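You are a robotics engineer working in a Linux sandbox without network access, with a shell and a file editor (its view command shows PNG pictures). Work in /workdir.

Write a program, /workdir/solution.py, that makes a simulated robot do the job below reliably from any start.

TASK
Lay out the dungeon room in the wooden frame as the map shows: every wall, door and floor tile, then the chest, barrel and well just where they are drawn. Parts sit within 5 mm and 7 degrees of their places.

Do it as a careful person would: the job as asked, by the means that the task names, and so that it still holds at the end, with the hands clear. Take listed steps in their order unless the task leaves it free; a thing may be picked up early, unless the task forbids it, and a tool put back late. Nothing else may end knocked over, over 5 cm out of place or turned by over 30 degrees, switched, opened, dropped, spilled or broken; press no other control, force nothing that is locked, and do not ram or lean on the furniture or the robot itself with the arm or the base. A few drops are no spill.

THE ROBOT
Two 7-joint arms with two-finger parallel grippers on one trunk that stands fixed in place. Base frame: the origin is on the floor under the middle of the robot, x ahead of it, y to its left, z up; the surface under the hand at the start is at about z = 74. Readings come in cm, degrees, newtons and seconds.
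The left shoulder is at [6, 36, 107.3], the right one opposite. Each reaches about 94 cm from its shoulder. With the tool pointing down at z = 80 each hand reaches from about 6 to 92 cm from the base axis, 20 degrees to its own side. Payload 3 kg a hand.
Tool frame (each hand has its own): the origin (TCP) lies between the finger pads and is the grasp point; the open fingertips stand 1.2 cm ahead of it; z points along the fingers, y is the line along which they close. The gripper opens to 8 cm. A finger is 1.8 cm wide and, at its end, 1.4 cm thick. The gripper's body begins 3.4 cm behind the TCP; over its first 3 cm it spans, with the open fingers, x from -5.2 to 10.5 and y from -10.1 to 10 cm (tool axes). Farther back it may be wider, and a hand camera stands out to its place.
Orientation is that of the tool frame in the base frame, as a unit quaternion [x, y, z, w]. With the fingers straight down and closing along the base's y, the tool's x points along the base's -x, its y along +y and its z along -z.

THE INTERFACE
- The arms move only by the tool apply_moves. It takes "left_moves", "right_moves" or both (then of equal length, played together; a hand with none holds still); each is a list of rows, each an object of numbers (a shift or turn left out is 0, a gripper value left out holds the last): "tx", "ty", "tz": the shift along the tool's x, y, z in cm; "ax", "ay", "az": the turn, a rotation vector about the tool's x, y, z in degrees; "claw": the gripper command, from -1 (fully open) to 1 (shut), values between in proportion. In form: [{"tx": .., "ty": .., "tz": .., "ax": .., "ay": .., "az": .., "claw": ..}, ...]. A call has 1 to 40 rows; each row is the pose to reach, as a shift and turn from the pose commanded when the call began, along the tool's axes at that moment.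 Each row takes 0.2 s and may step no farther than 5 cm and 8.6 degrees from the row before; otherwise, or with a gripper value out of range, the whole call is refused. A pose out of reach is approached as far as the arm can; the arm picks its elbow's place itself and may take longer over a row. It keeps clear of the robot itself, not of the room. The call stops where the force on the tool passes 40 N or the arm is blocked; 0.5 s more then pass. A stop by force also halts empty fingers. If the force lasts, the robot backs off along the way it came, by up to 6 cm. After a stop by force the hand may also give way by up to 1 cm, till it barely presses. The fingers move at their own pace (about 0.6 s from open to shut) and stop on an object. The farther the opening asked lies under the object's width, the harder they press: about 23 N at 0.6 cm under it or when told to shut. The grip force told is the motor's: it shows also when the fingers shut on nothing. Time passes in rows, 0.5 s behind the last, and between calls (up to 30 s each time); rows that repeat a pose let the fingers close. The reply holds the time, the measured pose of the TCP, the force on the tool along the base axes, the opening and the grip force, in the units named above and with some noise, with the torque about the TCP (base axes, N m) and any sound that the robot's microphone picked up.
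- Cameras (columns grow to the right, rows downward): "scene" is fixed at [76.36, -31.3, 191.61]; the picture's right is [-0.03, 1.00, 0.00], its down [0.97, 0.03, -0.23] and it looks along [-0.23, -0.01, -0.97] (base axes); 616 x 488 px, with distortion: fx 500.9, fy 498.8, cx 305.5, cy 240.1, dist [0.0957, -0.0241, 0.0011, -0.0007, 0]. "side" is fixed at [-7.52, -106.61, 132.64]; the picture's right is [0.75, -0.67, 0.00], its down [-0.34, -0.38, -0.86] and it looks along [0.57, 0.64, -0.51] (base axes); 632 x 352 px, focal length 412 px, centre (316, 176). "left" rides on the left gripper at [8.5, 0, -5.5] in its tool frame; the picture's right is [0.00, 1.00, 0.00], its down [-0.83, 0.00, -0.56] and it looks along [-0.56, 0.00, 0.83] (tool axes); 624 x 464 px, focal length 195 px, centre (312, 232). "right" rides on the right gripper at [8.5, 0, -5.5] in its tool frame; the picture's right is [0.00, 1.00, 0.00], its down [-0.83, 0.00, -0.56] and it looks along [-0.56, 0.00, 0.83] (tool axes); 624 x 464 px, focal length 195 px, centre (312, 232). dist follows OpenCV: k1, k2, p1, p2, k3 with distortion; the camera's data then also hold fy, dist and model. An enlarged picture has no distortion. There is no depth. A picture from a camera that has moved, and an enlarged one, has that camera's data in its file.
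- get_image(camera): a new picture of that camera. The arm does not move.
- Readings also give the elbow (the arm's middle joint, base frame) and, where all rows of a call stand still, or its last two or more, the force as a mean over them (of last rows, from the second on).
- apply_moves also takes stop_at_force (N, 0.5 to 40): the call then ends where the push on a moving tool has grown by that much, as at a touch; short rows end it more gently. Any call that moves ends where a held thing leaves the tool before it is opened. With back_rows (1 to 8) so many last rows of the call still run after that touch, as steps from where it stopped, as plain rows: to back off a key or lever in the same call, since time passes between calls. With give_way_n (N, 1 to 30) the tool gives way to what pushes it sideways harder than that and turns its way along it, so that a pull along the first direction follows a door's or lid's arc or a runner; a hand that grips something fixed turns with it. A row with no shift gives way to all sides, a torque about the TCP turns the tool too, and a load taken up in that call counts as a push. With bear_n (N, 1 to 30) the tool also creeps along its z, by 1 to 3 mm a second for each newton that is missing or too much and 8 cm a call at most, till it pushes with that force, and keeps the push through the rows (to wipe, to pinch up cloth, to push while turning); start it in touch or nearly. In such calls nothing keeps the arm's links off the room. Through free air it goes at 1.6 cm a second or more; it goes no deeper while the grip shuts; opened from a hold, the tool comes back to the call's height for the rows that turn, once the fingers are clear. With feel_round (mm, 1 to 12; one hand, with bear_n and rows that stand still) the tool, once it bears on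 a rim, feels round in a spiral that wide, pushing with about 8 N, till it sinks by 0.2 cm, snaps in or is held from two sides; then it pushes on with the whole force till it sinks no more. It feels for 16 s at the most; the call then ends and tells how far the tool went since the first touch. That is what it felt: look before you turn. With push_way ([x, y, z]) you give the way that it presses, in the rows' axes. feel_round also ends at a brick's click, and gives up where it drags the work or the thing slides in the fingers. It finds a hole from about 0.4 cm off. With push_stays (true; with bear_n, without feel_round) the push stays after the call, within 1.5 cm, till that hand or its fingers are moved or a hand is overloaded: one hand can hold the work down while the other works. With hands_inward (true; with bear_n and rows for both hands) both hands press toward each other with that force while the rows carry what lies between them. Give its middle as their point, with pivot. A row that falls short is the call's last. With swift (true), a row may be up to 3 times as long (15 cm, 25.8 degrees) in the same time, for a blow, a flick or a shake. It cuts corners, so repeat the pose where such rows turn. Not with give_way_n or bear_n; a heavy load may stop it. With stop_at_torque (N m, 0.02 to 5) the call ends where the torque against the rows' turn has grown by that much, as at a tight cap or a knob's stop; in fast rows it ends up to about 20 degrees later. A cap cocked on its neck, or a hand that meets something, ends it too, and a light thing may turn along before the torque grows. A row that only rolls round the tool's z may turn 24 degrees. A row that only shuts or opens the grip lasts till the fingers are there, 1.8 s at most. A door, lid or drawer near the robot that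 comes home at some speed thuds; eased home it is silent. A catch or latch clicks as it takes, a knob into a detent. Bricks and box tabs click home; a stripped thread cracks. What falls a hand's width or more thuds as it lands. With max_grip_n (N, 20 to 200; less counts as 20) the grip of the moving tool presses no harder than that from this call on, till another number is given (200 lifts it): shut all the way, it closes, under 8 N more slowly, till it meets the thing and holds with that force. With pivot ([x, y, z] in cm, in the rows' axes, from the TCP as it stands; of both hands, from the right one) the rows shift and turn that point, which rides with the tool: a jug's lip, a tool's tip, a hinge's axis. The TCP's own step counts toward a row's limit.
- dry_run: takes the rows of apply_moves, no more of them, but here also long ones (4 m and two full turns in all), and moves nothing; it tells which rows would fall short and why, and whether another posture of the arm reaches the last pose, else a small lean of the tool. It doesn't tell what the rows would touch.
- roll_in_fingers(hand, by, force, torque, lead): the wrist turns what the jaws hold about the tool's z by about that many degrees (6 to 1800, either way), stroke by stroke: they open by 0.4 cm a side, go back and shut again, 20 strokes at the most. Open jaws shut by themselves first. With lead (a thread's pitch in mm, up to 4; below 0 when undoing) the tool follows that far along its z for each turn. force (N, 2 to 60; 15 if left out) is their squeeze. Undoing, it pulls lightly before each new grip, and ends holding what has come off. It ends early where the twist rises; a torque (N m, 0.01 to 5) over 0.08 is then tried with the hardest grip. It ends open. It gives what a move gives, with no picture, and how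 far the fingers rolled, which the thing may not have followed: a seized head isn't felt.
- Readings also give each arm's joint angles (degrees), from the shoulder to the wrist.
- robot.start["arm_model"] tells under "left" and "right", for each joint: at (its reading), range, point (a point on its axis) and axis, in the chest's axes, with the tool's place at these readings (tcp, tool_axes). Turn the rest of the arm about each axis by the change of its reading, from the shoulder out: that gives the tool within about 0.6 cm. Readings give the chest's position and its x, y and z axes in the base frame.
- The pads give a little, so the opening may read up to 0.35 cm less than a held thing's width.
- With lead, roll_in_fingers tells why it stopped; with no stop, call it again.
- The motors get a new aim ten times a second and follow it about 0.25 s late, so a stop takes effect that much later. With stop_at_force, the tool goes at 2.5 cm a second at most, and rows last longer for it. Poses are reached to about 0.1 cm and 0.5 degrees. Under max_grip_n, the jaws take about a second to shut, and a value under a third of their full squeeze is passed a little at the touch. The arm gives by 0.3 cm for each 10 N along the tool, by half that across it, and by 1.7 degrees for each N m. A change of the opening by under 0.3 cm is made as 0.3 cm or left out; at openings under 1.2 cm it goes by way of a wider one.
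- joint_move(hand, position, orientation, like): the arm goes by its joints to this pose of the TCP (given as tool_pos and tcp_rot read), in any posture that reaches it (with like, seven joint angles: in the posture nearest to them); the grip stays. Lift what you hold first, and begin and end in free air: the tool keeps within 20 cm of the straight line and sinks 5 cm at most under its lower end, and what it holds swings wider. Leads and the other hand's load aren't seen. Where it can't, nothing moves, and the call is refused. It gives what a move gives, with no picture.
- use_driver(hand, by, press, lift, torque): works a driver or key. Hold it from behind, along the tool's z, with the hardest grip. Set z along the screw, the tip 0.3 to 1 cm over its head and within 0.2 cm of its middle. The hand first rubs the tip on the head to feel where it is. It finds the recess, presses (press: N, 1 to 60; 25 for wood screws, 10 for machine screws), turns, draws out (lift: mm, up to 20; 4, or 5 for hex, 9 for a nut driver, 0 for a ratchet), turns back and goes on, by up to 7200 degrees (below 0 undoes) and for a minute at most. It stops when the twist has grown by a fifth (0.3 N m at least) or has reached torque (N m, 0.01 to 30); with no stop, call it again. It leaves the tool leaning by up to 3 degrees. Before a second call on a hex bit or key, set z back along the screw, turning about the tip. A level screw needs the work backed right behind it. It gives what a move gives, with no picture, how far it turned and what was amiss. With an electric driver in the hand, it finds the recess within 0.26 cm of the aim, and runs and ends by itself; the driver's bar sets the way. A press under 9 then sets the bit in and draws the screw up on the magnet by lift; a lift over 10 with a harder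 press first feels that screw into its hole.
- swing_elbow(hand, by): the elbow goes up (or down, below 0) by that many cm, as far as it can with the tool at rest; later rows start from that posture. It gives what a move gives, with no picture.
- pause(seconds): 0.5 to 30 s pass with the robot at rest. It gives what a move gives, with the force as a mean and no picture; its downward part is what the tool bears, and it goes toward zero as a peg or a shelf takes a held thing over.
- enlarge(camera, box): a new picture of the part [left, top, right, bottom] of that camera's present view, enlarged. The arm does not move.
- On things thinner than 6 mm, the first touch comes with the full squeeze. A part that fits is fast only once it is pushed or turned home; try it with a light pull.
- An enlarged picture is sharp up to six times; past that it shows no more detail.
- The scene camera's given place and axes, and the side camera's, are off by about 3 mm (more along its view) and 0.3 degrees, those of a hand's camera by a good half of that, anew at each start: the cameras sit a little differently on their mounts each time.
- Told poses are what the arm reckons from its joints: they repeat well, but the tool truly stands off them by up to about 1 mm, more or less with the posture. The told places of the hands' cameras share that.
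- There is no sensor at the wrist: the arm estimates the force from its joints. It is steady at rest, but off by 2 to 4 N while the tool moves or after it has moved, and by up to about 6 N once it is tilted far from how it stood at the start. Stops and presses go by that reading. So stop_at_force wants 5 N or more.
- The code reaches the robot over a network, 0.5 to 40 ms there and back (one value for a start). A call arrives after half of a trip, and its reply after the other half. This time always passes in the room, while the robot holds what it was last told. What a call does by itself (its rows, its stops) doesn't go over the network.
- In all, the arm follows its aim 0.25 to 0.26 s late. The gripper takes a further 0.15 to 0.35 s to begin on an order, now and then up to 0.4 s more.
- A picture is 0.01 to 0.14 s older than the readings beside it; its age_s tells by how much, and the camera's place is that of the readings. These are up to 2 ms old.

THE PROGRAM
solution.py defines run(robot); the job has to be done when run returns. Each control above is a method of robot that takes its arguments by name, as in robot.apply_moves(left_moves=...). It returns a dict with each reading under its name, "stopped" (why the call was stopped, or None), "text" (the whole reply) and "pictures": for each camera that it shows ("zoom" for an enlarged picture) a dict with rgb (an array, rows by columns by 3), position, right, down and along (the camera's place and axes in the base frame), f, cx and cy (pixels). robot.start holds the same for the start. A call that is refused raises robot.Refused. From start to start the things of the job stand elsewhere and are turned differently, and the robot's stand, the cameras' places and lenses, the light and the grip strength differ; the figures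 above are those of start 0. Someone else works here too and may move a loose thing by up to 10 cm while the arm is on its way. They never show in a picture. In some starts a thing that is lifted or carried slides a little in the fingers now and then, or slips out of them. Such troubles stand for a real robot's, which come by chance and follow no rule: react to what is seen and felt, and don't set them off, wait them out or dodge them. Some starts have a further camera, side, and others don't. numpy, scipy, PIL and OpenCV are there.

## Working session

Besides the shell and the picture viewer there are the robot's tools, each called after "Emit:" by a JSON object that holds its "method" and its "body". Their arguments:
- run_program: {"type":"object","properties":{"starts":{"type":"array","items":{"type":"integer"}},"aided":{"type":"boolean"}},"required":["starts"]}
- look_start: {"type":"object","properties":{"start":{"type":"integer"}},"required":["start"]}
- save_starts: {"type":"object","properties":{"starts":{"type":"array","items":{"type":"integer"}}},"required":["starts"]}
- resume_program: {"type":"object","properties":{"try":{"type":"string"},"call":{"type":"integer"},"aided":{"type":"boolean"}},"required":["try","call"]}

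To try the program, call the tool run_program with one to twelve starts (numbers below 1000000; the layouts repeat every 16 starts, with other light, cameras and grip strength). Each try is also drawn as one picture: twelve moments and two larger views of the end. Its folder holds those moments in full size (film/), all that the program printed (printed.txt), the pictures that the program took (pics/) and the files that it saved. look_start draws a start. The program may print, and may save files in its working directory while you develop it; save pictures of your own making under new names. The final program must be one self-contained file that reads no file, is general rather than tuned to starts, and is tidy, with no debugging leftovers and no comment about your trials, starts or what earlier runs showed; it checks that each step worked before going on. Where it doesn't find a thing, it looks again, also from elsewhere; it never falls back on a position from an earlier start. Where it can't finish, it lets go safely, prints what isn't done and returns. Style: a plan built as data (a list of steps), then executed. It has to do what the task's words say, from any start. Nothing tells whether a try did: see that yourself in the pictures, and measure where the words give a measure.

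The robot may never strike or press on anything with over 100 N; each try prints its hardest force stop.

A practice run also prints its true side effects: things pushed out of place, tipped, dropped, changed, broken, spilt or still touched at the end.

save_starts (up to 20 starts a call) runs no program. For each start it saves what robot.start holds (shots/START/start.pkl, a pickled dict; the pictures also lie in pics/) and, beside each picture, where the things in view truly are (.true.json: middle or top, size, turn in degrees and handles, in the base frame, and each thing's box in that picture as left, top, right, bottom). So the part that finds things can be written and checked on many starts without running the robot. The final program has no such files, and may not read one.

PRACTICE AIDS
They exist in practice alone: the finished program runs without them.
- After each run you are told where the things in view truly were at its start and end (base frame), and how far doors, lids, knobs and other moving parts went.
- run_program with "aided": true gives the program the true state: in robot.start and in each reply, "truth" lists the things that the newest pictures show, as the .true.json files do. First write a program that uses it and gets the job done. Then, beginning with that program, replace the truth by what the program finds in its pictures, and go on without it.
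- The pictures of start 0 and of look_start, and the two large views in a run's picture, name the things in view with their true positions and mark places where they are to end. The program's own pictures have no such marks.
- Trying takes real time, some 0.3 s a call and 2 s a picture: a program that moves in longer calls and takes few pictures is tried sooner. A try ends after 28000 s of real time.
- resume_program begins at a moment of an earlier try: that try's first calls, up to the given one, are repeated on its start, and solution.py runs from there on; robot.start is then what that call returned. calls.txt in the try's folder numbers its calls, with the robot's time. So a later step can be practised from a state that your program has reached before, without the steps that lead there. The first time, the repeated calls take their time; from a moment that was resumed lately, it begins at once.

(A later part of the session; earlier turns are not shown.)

Emit:
{"method": "run_program", "body": {"starts": [71,66,70,76,77,79,74,64,67,75]}}

```text
start 71: the program ran to its end; ended at 782 s after 418 calls; force stops 0; side effects: none; picture: runs/026_start71/film.png
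truly, at the start (base frame, cm): flagstone tile middle [38.5, -24.5, 74.4], turned 80.0 degrees; iron grate tile middle [43.9, -41.3, 74.4], turned 178.0 degrees; flagstone tile middle [52.5, -4.0, 74.4], turned 154.0 degrees; flagstone tile middle [32.5, -66.8, 74.4], turned 27.0 degrees; straight wall tile middle [59.4, -17.6, 76.9], turned 144.0 degrees; double door corner tile middle [38.8, -32.7, 76.9], turned 3.0 degrees; blind corner tile middle [62.5, -4.2, 76.9], turned 22.0 degrees; straight wall tile middle [52.3, -73.2, 76.9], turned 151.0 degrees; straight wall tile middle [70.6, -14.9, 76.9], turned -4.0 degrees; door wall tile middle [71.4, -54.5, 76.9], turned -114.0 degrees; straight wall tile middle [83.8, -8.0, 76.9], turned 151.0 degrees; straight wall tile middle [43.8, -59.8, 76.9], turned -152.0 degrees; straight wall tile middle [49.1, 6.8, 76.9], turned 17.0 degrees; blind corner tile middle [66.9, -65.3, 76.9], turned -135.0 degrees; door wall tile middle [74.8, 5.3, 76.9], turned -89.0 degrees; blind corner tile middle [57.3, -61.8, 76.9], turned -58.0 degrees
truly, at the end (base frame, cm): flagstone tile middle [58.7, -39.6, 75.3], turned -90.0 degrees; iron grate tile middle [63.8, -39.7, 75.3], turned 180.0 degrees; flagstone tile middle [63.9, -34.5, 75.3], turned -179.0 degrees; flagstone tile middle [58.8, -34.5, 75.3], turned 0.0 degrees; straight wall tile middle [69.0, -34.5, 77.8], turned -90.0 degrees; double door corner tile middle [68.9, -29.4, 77.8], turned -90.0 degrees; blind corner tile middle [53.6, -29.4, 77.8], turned -1.0 degrees; straight wall tile middle [58.7, -29.3, 77.8], turned 0.0 degrees; straight wall tile middle [68.9, -39.5, 77.8], turned -90.0 degrees; door wall tile middle [63.8, -44.8, 77.8], turned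 180.0 degrees; straight wall tile middle [53.6, -39.6, 77.8], turned 89.0 degrees; straight wall tile middle [58.7, -44.8, 77.8], turned 180.0 degrees; straight wall tile middle [63.8, -29.4, 77.8], turned 0.0 degrees; blind corner tile middle [68.9, -44.6, 77.8], turned -180.0 degrees; door wall tile middle [53.6, -34.5, 77.8], turned 89.0 degrees; blind corner tile middle [53.6, -44.6, 77.8], turned 89.0 degrees
The room is laid out.

start 66: the program ran to its end; ended at 766 s after 410 calls; force stops 0; side effects: none; picture: runs/026_start66/film.png
truly, at the start (base frame, cm): flagstone tile middle [36.4, -18.1, 74.4], turned -144.0 degrees; iron grate tile middle [39.7, -32.6, 74.4], turned -113.0 degrees; flagstone tile middle [55.1, 8.2, 74.4], turned 21.0 degrees; flagstone tile middle [74.5, -79.7, 74.4], turned -24.0 degrees; straight wall tile middle [63.6, 5.8, 76.9], turned -131.0 degrees; double door corner tile middle [54.3, -75.6, 76.9], turned 84.0 degrees; blind corner tile middle [70.3, -19.5, 76.9], turned -2.0 degrees; straight wall tile middle [38.4, -74.9, 76.9], turned -57.0 degrees; straight wall tile middle [47.3, -7.7, 76.9], turned -174.0 degrees; door wall tile middle [51.6, -87.1, 76.9], turned 12.0 degrees; straight wall tile middle [58.9, -17.0, 76.9], turned 59.0 degrees; straight wall tile middle [66.2, -67.7, 76.9], turned 162.0 degrees; straight wall tile middle [82.4, -0.4, 76.9], turned -25.0 degrees; blind corner tile middle [42.5, -57.0, 76.9], turned 9.0 degrees; door wall tile middle [47.7, 4.6, 76.9], turned 179.0 degrees; blind corner tile middle [56.1, -58.7, 76.9], turned -32.0 degrees
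truly, at the end (base frame, cm): flagstone tile middle [63.8, -34.5, 75.3], turned 180.0 degrees; iron grate tile middle [63.8, -39.6, 75.3], turned -90.0 degrees; flagstone tile middle [58.7, -34.5, 75.3], turned 0.0 degrees; flagstone tile middle [58.7, -39.6, 75.3], turned 0.0 degrees; straight wall tile middle [63.7, -29.4, 77.8], turned 0.0 degrees; double door corner tile middle [68.8, -29.4, 77.8], turned -90.0 degrees; blind corner tile middle [53.6, -29.4, 77.8], turned 0.0 degrees; straight wall tile middle [58.7, -29.4, 77.8], turned 0.0 degrees; straight wall tile middle [68.9, -34.5, 77.8], turned -90.0 degrees; door wall tile middle [53.6, -34.4, 77.8], turned 90.0 degrees; straight wall tile middle [68.9, -39.5, 77.8], turned -90.0 degrees; straight wall tile middle [58.7, -44.7, 77.8], turned 180.0 degrees; straight wall tile middle [53.5, -39.5, 77.8], turned 90.0 degrees; blind corner tile middle [53.6, -44.6, 77.8], turned 90.0 degrees; door wall tile middle [63.8, -44.7, 77.8], turned 180.0 degrees; blind corner tile middle [68.9, -44.6, 77.8], turned 180.0 degrees
The room is laid out.

start 70: the program ran to its end; ended at 292 s after 172 calls; force stops 0; side effects: none; picture: runs/026_start70/film.png
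truly, at the start (base frame, cm): flagstone tile middle [40.0, -21.1, 74.4], turned -1.0 degrees; iron grate tile middle [39.7, -65.0, 74.4], turned 92.0 degrees; flagstone tile middle [72.0, -15.3, 74.4], turned -105.0 degrees; flagstone tile middle [49.2, -62.2, 74.4], turned -52.0 degrees; straight wall tile middle [39.3, -33.3, 76.9], turned 145.0 degrees; double door corner tile middle [66.5, -71.8, 76.9], turned 18.0 degrees; blind corner tile middle [62.1, -15.7, 76.9], turned -48.0 degrees; straight wall tile middle [62.5, -60.2, 76.9], turned 92.0 degrees; straight wall tile middle [90.4, -6.3, 76.9], turned 122.0 degrees; door wall tile middle [29.3, -58.2, 76.9], turned -49.0 degrees; straight wall tile middle [60.4, -5.1, 76.9], turned -84.0 degrees; straight wall tile middle [71.7, -57.6, 76.9], turned -139.0 degrees; straight wall tile middle [51.8, -10.3, 76.9], turned -57.0 degrees; blind corner tile middle [83.7, -74.1, 76.9], turned 112.0 degrees; door wall tile middle [70.1, -1.9, 76.9], turned -15.0 degrees; blind corner tile middle [50.3, -82.1, 76.9], turned 63.0 degrees
truly, at the end (base frame, cm): flagstone tile middle [63.7, -34.5, 75.3], turned 0.0 degrees; iron grate tile middle [39.7, -65.0, 74.4], turned 92.0 degrees; flagstone tile middle [72.0, -15.3, 74.4], turned -105.0 degrees; flagstone tile middle [49.2, -62.2, 74.4], turned -52.0 degrees; straight wall tile middle [39.3, -33.3, 76.9], turned 145.0 degrees; double door corner tile middle [66.5, -71.8, 76.9], turned 18.0 degrees; blind corner tile middle [62.1, -15.7, 76.9], turned -48.0 degrees; straight wall tile middle [62.5, -60.2, 76.9], turned 92.0 degrees; straight wall tile middle [90.4, -6.3, 76.9], turned 122.0 degrees; door wall tile middle [29.3, -58.2, 76.9], turned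 -49.0 degrees; straight wall tile middle [60.4, -5.1, 76.9], turned -84.0 degrees; straight wall tile middle [71.7, -57.6, 76.9], turned -139.0 degrees; straight wall tile middle [51.8, -10.3, 76.9], turned -57.0 degrees; blind corner tile middle [83.7, -74.1, 76.9], turned 112.0 degrees; door wall tile middle [70.1, -1.9, 76.9], turned -15.0 degrees; blind corner tile middle [50.3, -82.1, 76.9], turned 63.0 degrees
the flagstone at (2.5, 2.5): the flagstone slipped out of the fingers
Stopped: pushing the flagstone at (2.5, 2.5) home failed too often. Not done: pushing the flagstone at (2.5, 2.5) home; the grate at (2.5, -2.5); pushing the grate at (2.5, -2.5) home; the flagstone at (-2.5, 2.5); pushing the flagstone at (-2.5, 2.5) home; the flagstone at (-2.5, -2.5); pushing the flagstone at (-2.5, -2.5) home; checking the floor; keeping the chest in reach; keeping the barrel in reach; keeping the well in reach; the wall at (7.6, -2.5); the wall at (7.6, 2.5); the door at (2.5, -7.6); the wall at (-2.5, -7.6); the wall at (2.5, 7.6); the wall at (-2.5, 7.6); the wall at (-7.6, -2.5); the door at (-7.6, 2.5); the corner at (7.6, -7.6); the door corner at (7.6, 7.6); the corner at (-7.6, -7.6); the corner at (-7.6, 7.6); checking the walls; the chest at (2.6, 2.6); the barrel at (-2.6, 2.6); the well at (-2.6, -2.6); checking the room

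start 76: the program ran to its end; ended at 801 s after 463 calls; force stops 0; side effects: none; picture: runs/026_start76/film.png
truly, at the start (base frame, cm): flagstone tile middle [78.9, -9.4, 74.4], turned -51.0 degrees; iron grate tile middle [69.1, -61.5, 74.4], turned 99.0 degrees; flagstone tile middle [52.1, -11.9, 74.4], turned -137.0 degrees; flagstone tile middle [40.6, -76.7, 74.4], turned 49.0 degrees; straight wall tile middle [67.4, 5.4, 76.9], turned 9.0 degrees; double door corner tile middle [35.4, -62.7, 76.9], turned -155.0 degrees; blind corner tile middle [54.0, -1.0, 76.9], turned 46.0 degrees; straight wall tile middle [54.9, -59.1, 76.9], turned -147.0 degrees; straight wall tile middle [41.2, -21.0, 76.9], turned -26.0 degrees; door wall tile middle [59.1, -82.0, 76.9], turned 10.0 degrees; straight wall tile middle [65.8, -19.4, 76.9], turned 79.0 degrees; straight wall tile middle [35.2, -49.7, 76.9], turned -75.0 degrees; straight wall tile middle [86.9, 1.9, 76.9], turned -142.0 degrees; blind corner tile middle [55.0, -70.8, 76.9], turned 149.0 degrees; door wall tile middle [39.8, -5.2, 76.9], turned -129.0 degrees; blind corner tile middle [75.6, -72.5, 76.9], turned 74.0 degrees
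truly, at the end (base frame, cm): flagstone tile middle [58.7, -39.6, 75.3], turned 89.0 degrees; iron grate tile middle [63.8, -39.6, 75.3], turned 90.0 degrees; flagstone tile middle [63.8, -34.5, 75.3], turned 180.0 degrees; flagstone tile middle [58.7, -34.5, 75.3], turned 90.0 degrees; straight wall tile middle [58.7, -29.4, 77.8], turned 0.0 degrees; double door corner tile middle [68.8, -29.4, 77.8], turned -90.0 degrees; blind corner tile middle [53.6, -29.4, 77.8], turned 0.0 degrees; straight wall tile middle [68.9, -39.6, 77.8], turned -90.0 degrees; straight wall tile middle [63.8, -29.3, 77.8], turned 0.0 degrees; door wall tile middle [53.6, -34.5, 77.8], turned 90.0 degrees; straight wall tile middle [68.9, -34.5, 77.8], turned -90.0 degrees; straight wall tile middle [58.7, -44.7, 77.8], turned 180.0 degrees; straight wall tile middle [53.6, -39.6, 77.8], turned 90.0 degrees; blind corner tile middle [68.9, -44.7, 77.8], turned -180.0 degrees; door wall tile middle [63.8, -44.7, 77.8], turned 180.0 degrees; blind corner tile middle [53.6, -44.7, 77.8], turned 90.0 degrees
the flagstone at (-2.5, -2.5): something by the flagstone has moved
the corner at (-7.6, 7.6): the corner slipped out of the fingers
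The room is laid out.

start 77: the program ran to its end; ended at 840 s after 469 calls; force stops 0; side effects: none; picture: runs/026_start77/film.png
truly, at the start (base frame, cm): flagstone tile middle [73.1, -21.0, 74.4], turned -82.0 degrees; iron grate tile middle [33.3, -44.3, 74.4], turned -4.0 degrees; flagstone tile middle [37.1, -11.7, 74.4], turned -80.0 degrees; flagstone tile middle [73.1, -58.0, 74.4], turned -7.0 degrees; straight wall tile middle [73.1, -8.6, 76.9], turned -11.0 degrees; double door corner tile middle [46.1, -69.4, 76.9], turned -172.0 degrees; blind corner tile middle [78.9, -0.5, 76.9], turned -25.0 degrees; straight wall tile middle [64.4, -74.5, 76.9], turned 107.0 degrees; straight wall tile middle [51.3, -14.4, 76.9], turned 174.0 degrees; door wall tile middle [85.1, -70.8, 76.9], turned -145.0 degrees; straight wall tile middle [38.5, -25.6, 76.9], turned 127.0 degrees; straight wall tile middle [44.5, -46.3, 76.9], turned 103.0 degrees; straight wall tile middle [61.3, -7.9, 76.9], turned -164.0 degrees; blind corner tile middle [56.2, -59.3, 76.9], turned -167.0 degrees; door wall tile middle [56.8, 8.6, 76.9], turned 91.0 degrees; blind corner tile middle [64.5, -60.8, 76.9], turned 12.0 degrees
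truly, at the end (base frame, cm): flagstone tile middle [58.8, -34.4, 75.3], turned -91.0 degrees; iron grate tile middle [63.7, -39.6, 75.3], turned -90.0 degrees; flagstone tile middle [63.9, -34.5, 75.3], turned -90.0 degrees; flagstone tile middle [58.6, -39.6, 75.3], turned 0.0 degrees; straight wall tile middle [68.9, -34.5, 77.8], turned -90.0 degrees; double door corner tile middle [68.8, -29.4, 77.8], turned -90.0 degrees; blind corner tile middle [53.6, -29.4, 77.8], turned 0.0 degrees; straight wall tile middle [53.5, -39.6, 77.8], turned 90.0 degrees; straight wall tile middle [58.7, -44.7, 77.8], turned -180.0 degrees; door wall tile middle [53.6, -34.5, 77.8], turned 90.0 degrees; straight wall tile middle [58.7, -29.3, 77.8], turned 0.0 degrees; straight wall tile middle [68.8, -39.6, 77.8], turned -90.0 degrees; straight wall tile middle [63.7, -29.4, 77.8], turned 0.0 degrees; blind corner tile middle [68.8, -44.7, 77.8], turned -180.0 degrees; door wall tile middle [63.8, -44.7, 77.8], turned -180.0 degrees; blind corner tile middle [53.6, -44.7, 77.8], turned 90.0 degrees
the wall at (-2.5, 7.6): the wall is not where it was seen
the door at (-7.6, 2.5): the hand fell short
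The room is laid out.

start 79: the program ran to its end; ended at 1022 s after 566 calls; force stops 0; side effects: none; picture: runs/026_start79/film.png
truly, at the start (base frame, cm): flagstone tile middle [45.2, -24.0, 74.4], turned 84.0 degrees; iron grate tile middle [62.2, -53.7, 74.4], turned 55.0 degrees; flagstone tile middle [53.7, 5.3, 74.4], turned -95.0 degrees; flagstone tile middle [78.5, -62.7, 74.4], turned 19.0 degrees; straight wall tile middle [59.3, -15.9, 76.9], turned -7.0 degrees; double door corner tile middle [68.7, -62.4, 76.9], turned -151.0 degrees; blind corner tile middle [32.8, -21.1, 76.9], turned -56.0 degrees; straight wall tile middle [34.8, -80.5, 76.9], turned -123.0 degrees; straight wall tile middle [75.0, -4.2, 76.9], turned -8.0 degrees; door wall tile middle [55.3, -76.3, 76.9], turned -65.0 degrees; straight wall tile middle [68.2, -13.9, 76.9], turned -103.0 degrees; straight wall tile middle [72.3, -53.3, 76.9], turned -47.0 degrees; straight wall tile middle [64.1, -2.2, 76.9], turned 60.0 degrees; blind corner tile middle [53.4, -59.8, 76.9], turned -165.0 degrees; door wall tile middle [37.8, -12.5, 76.9], turned 70.0 degrees; blind corner tile middle [65.0, -81.9, 76.9], turned -88.0 degrees
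truly, at the end (base frame, cm): flagstone tile middle [63.9, -34.5, 75.3], turned 90.0 degrees; iron grate tile middle [63.8, -39.6, 75.3], turned 0.0 degrees; flagstone tile middle [58.8, -34.5, 75.3], turned -90.0 degrees; flagstone tile middle [58.8, -39.6, 75.3], turned 90.0 degrees; straight wall tile middle [69.0, -34.5, 77.8], turned -90.0 degrees; double door corner tile middle [68.9, -29.4, 77.8], turned -90.0 degrees; blind corner tile middle [53.6, -44.7, 77.8], turned 90.0 degrees; straight wall tile middle [53.7, -39.6, 77.8], turned 90.0 degrees; straight wall tile middle [58.7, -29.4, 77.8], turned 0.0 degrees; door wall tile middle [63.8, -44.7, 77.8], turned -180.0 degrees; straight wall tile middle [68.9, -39.6, 77.8], turned -90.0 degrees; straight wall tile middle [58.8, -44.7, 77.8], turned -180.0 degrees; straight wall tile middle [63.8, -29.4, 77.8], turned 0.0 degrees; blind corner tile middle [68.9, -44.6, 77.8], turned -180.0 degrees; door wall tile middle [53.6, -34.5, 77.8], turned 90.0 degrees; blind corner tile middle [53.7, -29.4, 77.8], turned 0.0 degrees
the flagstone at (-2.5, 2.5): the flagstone slipped out of the fingers
the flagstone at (-2.5, -2.5): the wall is not where it was seen
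the flagstone at (-2.5, -2.5): something by the flagstone has moved
keeping the barrel in reach: the barrel was dragged, as it could not be taken where it lay
picking up what fell: the barrel is let go on its edge or side
The room is laid out.

start 74: the program ran to its end; ended at 781 s after 428 calls; force stops 0; side effects: none; picture: runs/026_start74/film.png
truly, at the start (base frame, cm): flagstone tile middle [45.3, -5.8, 74.4], turned -98.0 degrees; iron grate tile middle [39.9, -23.9, 74.4], turned -8.0 degrees; flagstone tile middle [30.7, -31.6, 74.4], turned 16.0 degrees; flagstone tile middle [45.4, -70.8, 74.4], turned 50.0 degrees; straight wall tile middle [36.3, -10.3, 76.9], turned -167.0 degrees; double door corner tile middle [38.5, -55.8, 76.9], turned -107.0 degrees; blind corner tile middle [55.1, -16.5, 76.9], turned -107.0 degrees; straight wall tile middle [58.1, -63.7, 76.9], turned -146.0 degrees; straight wall tile middle [74.9, -7.8, 76.9], turned 175.0 degrees; door wall tile middle [48.7, -57.5, 76.9], turned -131.0 degrees; straight wall tile middle [64.7, -21.0, 76.9], turned -15.0 degrees; straight wall tile middle [67.5, -54.1, 76.9], turned -82.0 degrees; straight wall tile middle [59.2, -6.0, 76.9], turned 115.0 degrees; blind corner tile middle [64.0, -83.9, 76.9], turned 76.0 degrees; door wall tile middle [42.3, 6.3, 76.9], turned 176.0 degrees; blind corner tile middle [59.0, -73.4, 76.9], turned -132.0 degrees
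truly, at the end (base frame, cm): flagstone tile middle [63.9, -34.6, 75.3], turned -91.0 degrees; iron grate tile middle [63.8, -39.7, 75.3], turned 0.0 degrees; flagstone tile middle [58.7, -39.6, 75.3], turned -90.0 degrees; flagstone tile middle [58.8, -34.5, 75.3], turned 89.0 degrees; straight wall tile middle [53.6, -39.6, 77.8], turned 90.0 degrees; double door corner tile middle [68.8, -29.3, 77.8], turned -90.0 degrees; blind corner tile middle [53.6, -44.7, 77.8], turned 90.0 degrees; straight wall tile middle [58.7, -44.7, 77.8], turned -180.0 degrees; straight wall tile middle [58.7, -29.4, 77.8], turned 0.0 degrees; door wall tile middle [63.8, -44.8, 77.8], turned 180.0 degrees; straight wall tile middle [69.0, -34.5, 77.8], turned -91.0 degrees; straight wall tile middle [68.9, -39.6, 77.8], turned -90.0 degrees; straight wall tile middle [63.7, -29.4, 77.8], turned 0.0 degrees; blind corner tile middle [53.6, -29.4, 77.8], turned 0.0 degrees; door wall tile middle [53.6, -34.5, 77.8], turned 90.0 degrees; blind corner tile middle [68.9, -44.7, 77.8], turned -180.0 degrees
keeping the well in reach: the well was dragged, as it could not be taken where it lay
The room is laid out.

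start 64: the program ran to its end; ended at 764 s after 430 calls; force stops 0; side effects: none; picture: runs/026_start64/film.png
truly, at the start (base frame, cm): flagstone tile middle [62.7, -14.5, 74.4], turned 11.0 degrees; iron grate tile middle [40.9, -48.1, 74.4], turned 131.0 degrees; flagstone tile middle [51.7, -17.5, 74.4], turned -11.0 degrees; flagstone tile middle [76.3, -63.0, 74.4], turned 100.0 degrees; straight wall tile middle [63.5, -5.9, 76.9], turned -167.0 degrees; double door corner tile middle [50.8, -55.4, 76.9], turned 133.0 degrees; blind corner tile middle [38.4, -10.9, 76.9], turned -160.0 degrees; straight wall tile middle [41.7, -37.6, 76.9], turned -90.0 degrees; straight wall tile middle [47.6, 9.8, 76.9], turned -176.0 degrees; door wall tile middle [52.0, -70.4, 76.9], turned 39.0 degrees; straight wall tile middle [41.1, -25.0, 76.9], turned -88.0 degrees; straight wall tile middle [34.4, -73.1, 76.9], turned -121.0 degrees; straight wall tile middle [59.0, 11.0, 76.9], turned 130.0 degrees; blind corner tile middle [66.3, -54.9, 76.9], turned 29.0 degrees; door wall tile middle [76.6, 1.7, 76.9], turned 119.0 degrees; blind corner tile middle [30.6, -44.7, 76.9], turned -159.0 degrees
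truly, at the end (base frame, cm): flagstone tile middle [58.7, -39.7, 75.3], turned -90.0 degrees; iron grate tile middle [63.8, -39.6, 75.3], turned 90.0 degrees; flagstone tile middle [63.9, -34.6, 75.3], turned 0.0 degrees; flagstone tile middle [58.8, -34.5, 75.3], turned 90.0 degrees; straight wall tile middle [58.7, -44.8, 77.8], turned 180.0 degrees; double door corner tile middle [68.9, -29.4, 77.8], turned -90.0 degrees; blind corner tile middle [53.6, -44.6, 77.8], turned 89.0 degrees; straight wall tile middle [68.9, -39.6, 77.8], turned -90.0 degrees; straight wall tile middle [58.7, -29.4, 77.8], turned 0.0 degrees; door wall tile middle [63.8, -44.8, 77.8], turned -180.0 degrees; straight wall tile middle [69.0, -34.5, 77.8], turned -90.0 degrees; straight wall tile middle [53.6, -39.5, 77.8], turned 90.0 degrees; straight wall tile middle [63.8, -29.4, 77.8], turned 0.0 degrees; blind corner tile middle [68.9, -44.7, 77.8], turned -180.0 degrees; door wall tile middle [53.6, -34.5, 77.8], turned 90.0 degrees; blind corner tile middle [53.6, -29.3, 77.8], turned 0.0 degrees
the door at (2.5, -7.6): something by the door has moved
The room is laid out.

start 67: the program ran to its end; ended at 808 s after 469 calls; force stops 0; side effects: none; picture: runs/026_start67/film.png
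truly, at the start (base frame, cm): flagstone tile middle [76.7, -5.3, 74.4], turned -90.0 degrees; iron grate tile middle [61.6, -72.0, 74.4], turned -114.0 degrees; flagstone tile middle [39.9, 2.3, 74.4], turned -132.0 degrees; flagstone tile middle [45.3, -37.0, 74.4], turned 26.0 degrees; straight wall tile middle [68.2, 2.5, 76.9], turned -140.0 degrees; double door corner tile middle [84.3, -72.1, 76.9], turned 2.0 degrees; blind corner tile middle [57.9, -9.7, 76.9], turned -95.0 degrees; straight wall tile middle [46.7, -51.5, 76.9], turned -142.0 degrees; straight wall tile middle [53.7, 10.3, 76.9], turned -90.0 degrees; door wall tile middle [62.2, -53.0, 76.9], turned 37.0 degrees; straight wall tile middle [49.7, -6.1, 76.9], turned -90.0 degrees; straight wall tile middle [72.3, -56.8, 76.9], turned 4.0 degrees; straight wall tile middle [43.2, -16.4, 76.9], turned -100.0 degrees; blind corner tile middle [47.1, -73.9, 76.9], turned -59.0 degrees; door wall tile middle [73.7, -16.1, 76.9], turned 36.0 degrees; blind corner tile middle [53.1, -62.0, 76.9], turned -50.0 degrees
truly, at the end (base frame, cm): flagstone tile middle [58.8, -34.6, 75.3], turned -90.0 degrees; iron grate tile middle [63.9, -34.6, 75.3], turned -90.0 degrees; flagstone tile middle [58.7, -29.4, 75.3], turned -89.0 degrees; flagstone tile middle [63.8, -29.5, 75.3], turned 0.0 degrees; straight wall tile middle [58.8, -24.3, 77.8], turned 0.0 degrees; double door corner tile middle [69.0, -24.4, 77.8], turned -91.0 degrees; blind corner tile middle [53.5, -39.6, 77.8], turned 90.0 degrees; straight wall tile middle [69.0, -34.6, 77.8], turned -90.0 degrees; straight wall tile middle [53.6, -34.5, 77.8], turned 90.0 degrees; door wall tile middle [63.8, -39.7, 77.8], turned -180.0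 degrees; straight wall tile middle [58.7, -39.8, 77.8], turned -180.0 degrees; straight wall tile middle [63.9, -24.4, 77.8], turned 0.0 degrees; straight wall tile middle [68.9, -29.5, 77.8], turned -90.0 degrees; blind corner tile middle [53.7, -24.4, 77.8], turned 0.0 degrees; door wall tile middle [53.6, -29.5, 77.8], turned 90.0 degrees; blind corner tile middle [68.8, -39.7, 77.8], turned -180.0 degrees
the flagstone at (2.5, 2.5): the flagstone was not between the fingers
the flagstone at (-2.5, 2.5): the flagstone slipped out of the fingers
The room is laid out.

start 75: the program ran to its end; ended at 851 s after 472 calls; force stops 0; side effects: none; picture: runs/026_start75/film.png
truly, at the start (base frame, cm): flagstone tile middle [52.8, -20.4, 74.4], turned 84.0 degrees; iron grate tile middle [45.2, -70.6, 74.4], turned -105.0 degrees; flagstone tile middle [42.5, -34.7, 74.4], turned -174.0 degrees; flagstone tile middle [63.3, -81.7, 74.4], turned -12.0 degrees; straight wall tile middle [57.6, -8.6, 76.9], turned -125.0 degrees; double door corner tile middle [38.1, -44.2, 76.9], turned -14.0 degrees; blind corner tile middle [41.3, -4.0, 76.9], turned -153.0 degrees; straight wall tile middle [49.1, -61.5, 76.9], turned -101.0 degrees; straight wall tile middle [44.1, -21.8, 76.9], turned 164.0 degrees; door wall tile middle [60.5, -61.0, 76.9], turned 22.0 degrees; straight wall tile middle [73.6, -17.4, 76.9], turned 11.0 degrees; straight wall tile middle [59.1, -52.9, 76.9], turned 109.0 degrees; straight wall tile middle [82.5, -7.1, 76.9], turned 82.0 degrees; blind corner tile middle [72.7, -63.7, 76.9], turned -33.0 degrees; door wall tile middle [63.1, -0.5, 76.9], turned -79.0 degrees; blind corner tile middle [71.9,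 -75.2, 76.9], turned 123.0 degrees
truly, at the end (base frame, cm): flagstone tile middle [63.8, -34.6, 75.3], turned 90.0 degrees; iron grate tile middle [63.7, -39.7, 75.3], turned -90.0 degrees; flagstone tile middle [58.7, -34.5, 75.3], turned -89.0 degrees; flagstone tile middle [58.6, -39.6, 75.3], turned 0.0 degrees; straight wall tile middle [63.7, -29.4, 77.8], turned 0.0 degrees; double door corner tile middle [68.8, -29.5, 77.8], turned -90.0 degrees; blind corner tile middle [53.6, -29.4, 77.8], turned 0.0 degrees; straight wall tile middle [58.6, -44.8, 77.8], turned 180.0 degrees; straight wall tile middle [58.7, -29.4, 77.8], turned 0.0 degrees; door wall tile middle [63.7, -44.8, 77.8], turned 180.0 degrees; straight wall tile middle [68.9, -34.6, 77.8], turned -90.0 degrees; straight wall tile middle [68.8, -39.7, 77.8], turned -90.0 degrees; straight wall tile middle [53.5, -39.6, 77.8], turned 90.0 degrees; blind corner tile middle [68.8, -44.7, 77.8], turned 180.0 degrees; door wall tile middle [53.5, -34.5, 77.8], turned 90.0 degrees; blind corner tile middle [53.5, -44.7, 77.8], turned 90.0 degrees
the grate at (2.5, -2.5): the grate slipped out of the fingers
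The room is laid out.
```

```bash
cd /workdir; rm -f runs/026_*/pics/*zoom*; cut -c1-230 runs/026_start70/log.txt | sed -n 3,50p; grep -h "real time" runs/026*/log.txt; grep -B5 -A8 SHORT runs/026_start77/log.txt | cut -c1-400
```

```text
[84 p22] recognise 46s 19 wall(60.3,-5.2,-84) door(29.3,-58.2,-49) door corner(66.4,-71.8,18) wall(51.8,-10.4,-57) corner(50.2,-82.1,64) corner(62.0,-15.8,-48) wall(39.2,-33.4,146) wall(62.4,-60.3,91) corner(83.5,-74.2,112) flagst
[84 p22] recognise 36s 19 wall(60.3,-5.2,-84) door(29.3,-58.2,-49) door corner(66.4,-71.8,18) wall(51.8,-10.4,-57) corner(50.2,-82.1,64) corner(62.0,-15.8,-48) wall(39.2,-33.4,146) wall(62.4,-60.3,91) corner(83.5,-74.2,112) flagst
[84 p22] STEP #1 recovering j [-45.  30.   8.] off [-0.07 -0.08 -0.02]
[142 p34]   through []
[142 p34]  REVISE 4s at [90.2 -6.4 74.1] [23, 27, 31] ['wall(0.0,0.0,0.0 y0 t0)->(90.4,-6.3,74.1 y122 t0)'] lost []
[142 p34] STEP #2 the flagstone at (2.5, 2.5) j [ 37.  39. -20.] off [-0.   -0.05 -0.  ]
[142 p34]  MOVE flagstone (39.9,-21.2,74.1 y-1 t0) hand [ 0. -0. 89.] -> (63.7,-34.6,75.0 y-0 t0) [ 0. -0. 90.] w5.08 c0.0 s0,0 way0.6 
[154 p35]   fit 1.00 moved [ 0.03 -0.02 -0.23]
[160 p35]   grip 0 -> 4.98 29.6 [1.4, 0.1, 1.4]
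[160 p36]   fit 0.91 moved [ 0.06  0.02 -0.03]
[164 p36]   STOP stopped in row 17 (right hand): the held thing left the tool; the commanded pose is now the measured one [ 64.11 -34.18  78.39] [-1.3, 0.0, -1.0] 3.67
[164 p36] TROUBLE the flagstone slipped out of the fingers [ 64.06 -34.17  77.28]
[164 p36] STEP #3 recovering j [ 0. 33.  1.] off [-0.08  0.01 -0.04]
[191 p48]   through []
[191 p48]  REVISE 3s at [ 64.1 -34.2  77.3] [37, 41, 45] ['flagstone(64.2,-34.2,77.0 y-0 t0)->(62.3,-33.4,74.9 y-89 t3)'] lost []
[191 p48] STEP #4 pushing the flagstone at (2.5, 2.5) home j [ 25.  20. -21.] off [-0.01 -0.08 -0.01]
[206 p50]   skin 0.91 in hand axes [-0.37 -0.14  0.31 -0.   -0.   -1.59] at [  2.89   3.71  -0.31   0.    -0.   -88.41]
[206 p50] STEP #5 pushing the flagstone at (2.5, 2.5) home j [ 6. 27. -3.] off [-0.01  0.02  0.  ]
[216 p52]   skin 0.83 in hand axes [-0.04 -0.08  0.37  0.    0.   -1.7 ] at [  2.92   2.49  -0.37  -0.01  -0.   -88.3 ]
[216 p52] STEP #6 pushing the flagstone at (2.5, 2.5) home j [ 25.  34. -19.] off [-0.01 -0.02  0.  ]
[232 p54]   skin 0.97 in hand axes [ 0.34 -0.1   0.42 -0.   -0.   -1.65] at [  2.87   2.48  -0.42  -0.     0.01 -88.35]
[232 p54] STEP #7 pushing the flagstone at (2.5, 2.5) home j [-21.  39.  22.] off [-0.04 -0.09 -0.01]
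[240 p56]   skin 0.95 in hand axes [ 0.29 -0.22  0.48  0.   -0.   -1.59] at [  2.83   2.6   -0.48  -0.     0.01 -88.41]
[240 p56] STEP #8 pushing the flagstone at (2.5, 2.5) home j [-21.  39.  23.] off [-0.1  -0.07 -0.02]
[248 p58]   skin 0.97 in hand axes [ 0.24 -0.01  0.51  0.   -0.   -1.59] at [  2.77   2.5   -0.51  -0.     0.01 -88.41]
[248 p58] STEP #9 pushing the flagstone at (2.5, 2.5) home j [-12.  37.  14.] off [-0.07 -0.07  0.01]
[256 p60]   skin 0.97 in hand axes [ 0.19 -0.12  0.55  0.    0.   -1.64] at [  2.72   2.51  -0.56   0.01   0.   -88.36]
[256 p60] STEP #10 pushing the flagstone at (2.5, 2.5) home j [-14.  37.  15.] off [-0.09 -0.08 -0.03]
[263 p62]   skin 0.95 in hand axes [ 0.1  -0.16  0.59  0.    0.   -1.6 ] at [  2.64   2.57  -0.59   0.    -0.01 -88.4 ]
[263 p62] STEP #11 pushing the flagstone at (2.5, 2.5) home j [-14.  37.  15.] off [-0.09 -0.06  0.01]
[270 p64]   skin 0.97 in hand axes [ 0.03 -0.07  0.7   0.   -0.   -1.55] at [  2.57   2.53  -0.7   -0.     0.01 -88.45]
[270 p64] STEP #12 pushing the flagstone at (2.5, 2.5) home j [-13.  37.  14.] off [-0.09 -0.06 -0.02]
[278 p66]   skin 0.98 in hand axes [ 0.04 -0.13  0.72  0.    0.   -1.54] at [  2.58   2.55  -0.72  -0.01  -0.   -88.46]
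[278 p66] STEP #13 pushing the flagstone at (2.5, 2.5) home j [-14.  37.  15.] off [-0.08 -0.05 -0.02]
[285 p68]   skin 0.95 in hand axes [ 0.06 -0.19  0.69  0.    0.   -1.5 ] at [  2.59   2.64  -0.69  -0.01   0.   -88.5 ]
[292 p68] real time 529 peak MB 343
[764 p166] real time 1241 peak MB 390
[766 p157] real time 1288 peak MB 412
[808 p183] real time 1292 peak MB 407
[292 p68] real time 529 peak MB 343
[782 p158] real time 1323 peak MB 369
[781 p167] real time 1288 peak MB 398
[851 p181] real time 1380 peak MB 386
[801 p183] real time 1294 peak MB 398
[840 p181] real time 1420 peak MB 395
[1022 p223] real time 1610 peak MB 414
[512 p106]   skin 0.82 in hand axes [-0.01  0.01 -0.    0.   -0.    0.09] at [-7.7  -2.56  0.    0.    0.   89.68]
[512 p106] STEP #20 the door at (-7.6, 2.5) j [-22.  14.  16.] off [0.08 0.02 0.01]
[512 p106]  MOVE door (85.0,-70.7,74.1 y-145 t0) hand [  9. -12.  35.] -> (50.9,-85.9,74.1 y-150 t0) [  8. -13.  30.] w1.06 c11.0 s8,1 way0.0 ASIDE
[519 p107]   fit 0.99 moved [-0.05  0.06 -0.57]
[523 p107]   grip 0 -> 1.08 37.3 [1.0, 0.9, 4.5]
[529 p107]   SHORT [ 50.28 -88.58  81.54 -42.81 159.78   5.64] [ 50.22 -88.44  81.05 -42.85 159.55   5.17] [-59.2, 43.4, 8.0, 95.9, 14.9, 39.8, -94.9] clock: 528.8
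left_tool_pos: [29.98, 34.01, 111.96]
left_tcp_rot: [0.0, 1.0, 0.0, 0.0]
left_ft_force: [-1.0, 1.7, 0.0]
left_mean force: [-1.0, 1.64, -0.03]
left_wrist_torque: [-0.17, -0.15, 0.11]
left_
[529 p107] TROUBLE the hand fell short [ 50.22 -88.44  81.05]
[529 p107] STEP #21 recovering j [-59.  43.   8.] off [ 0.07 -0.01  0.03]
```

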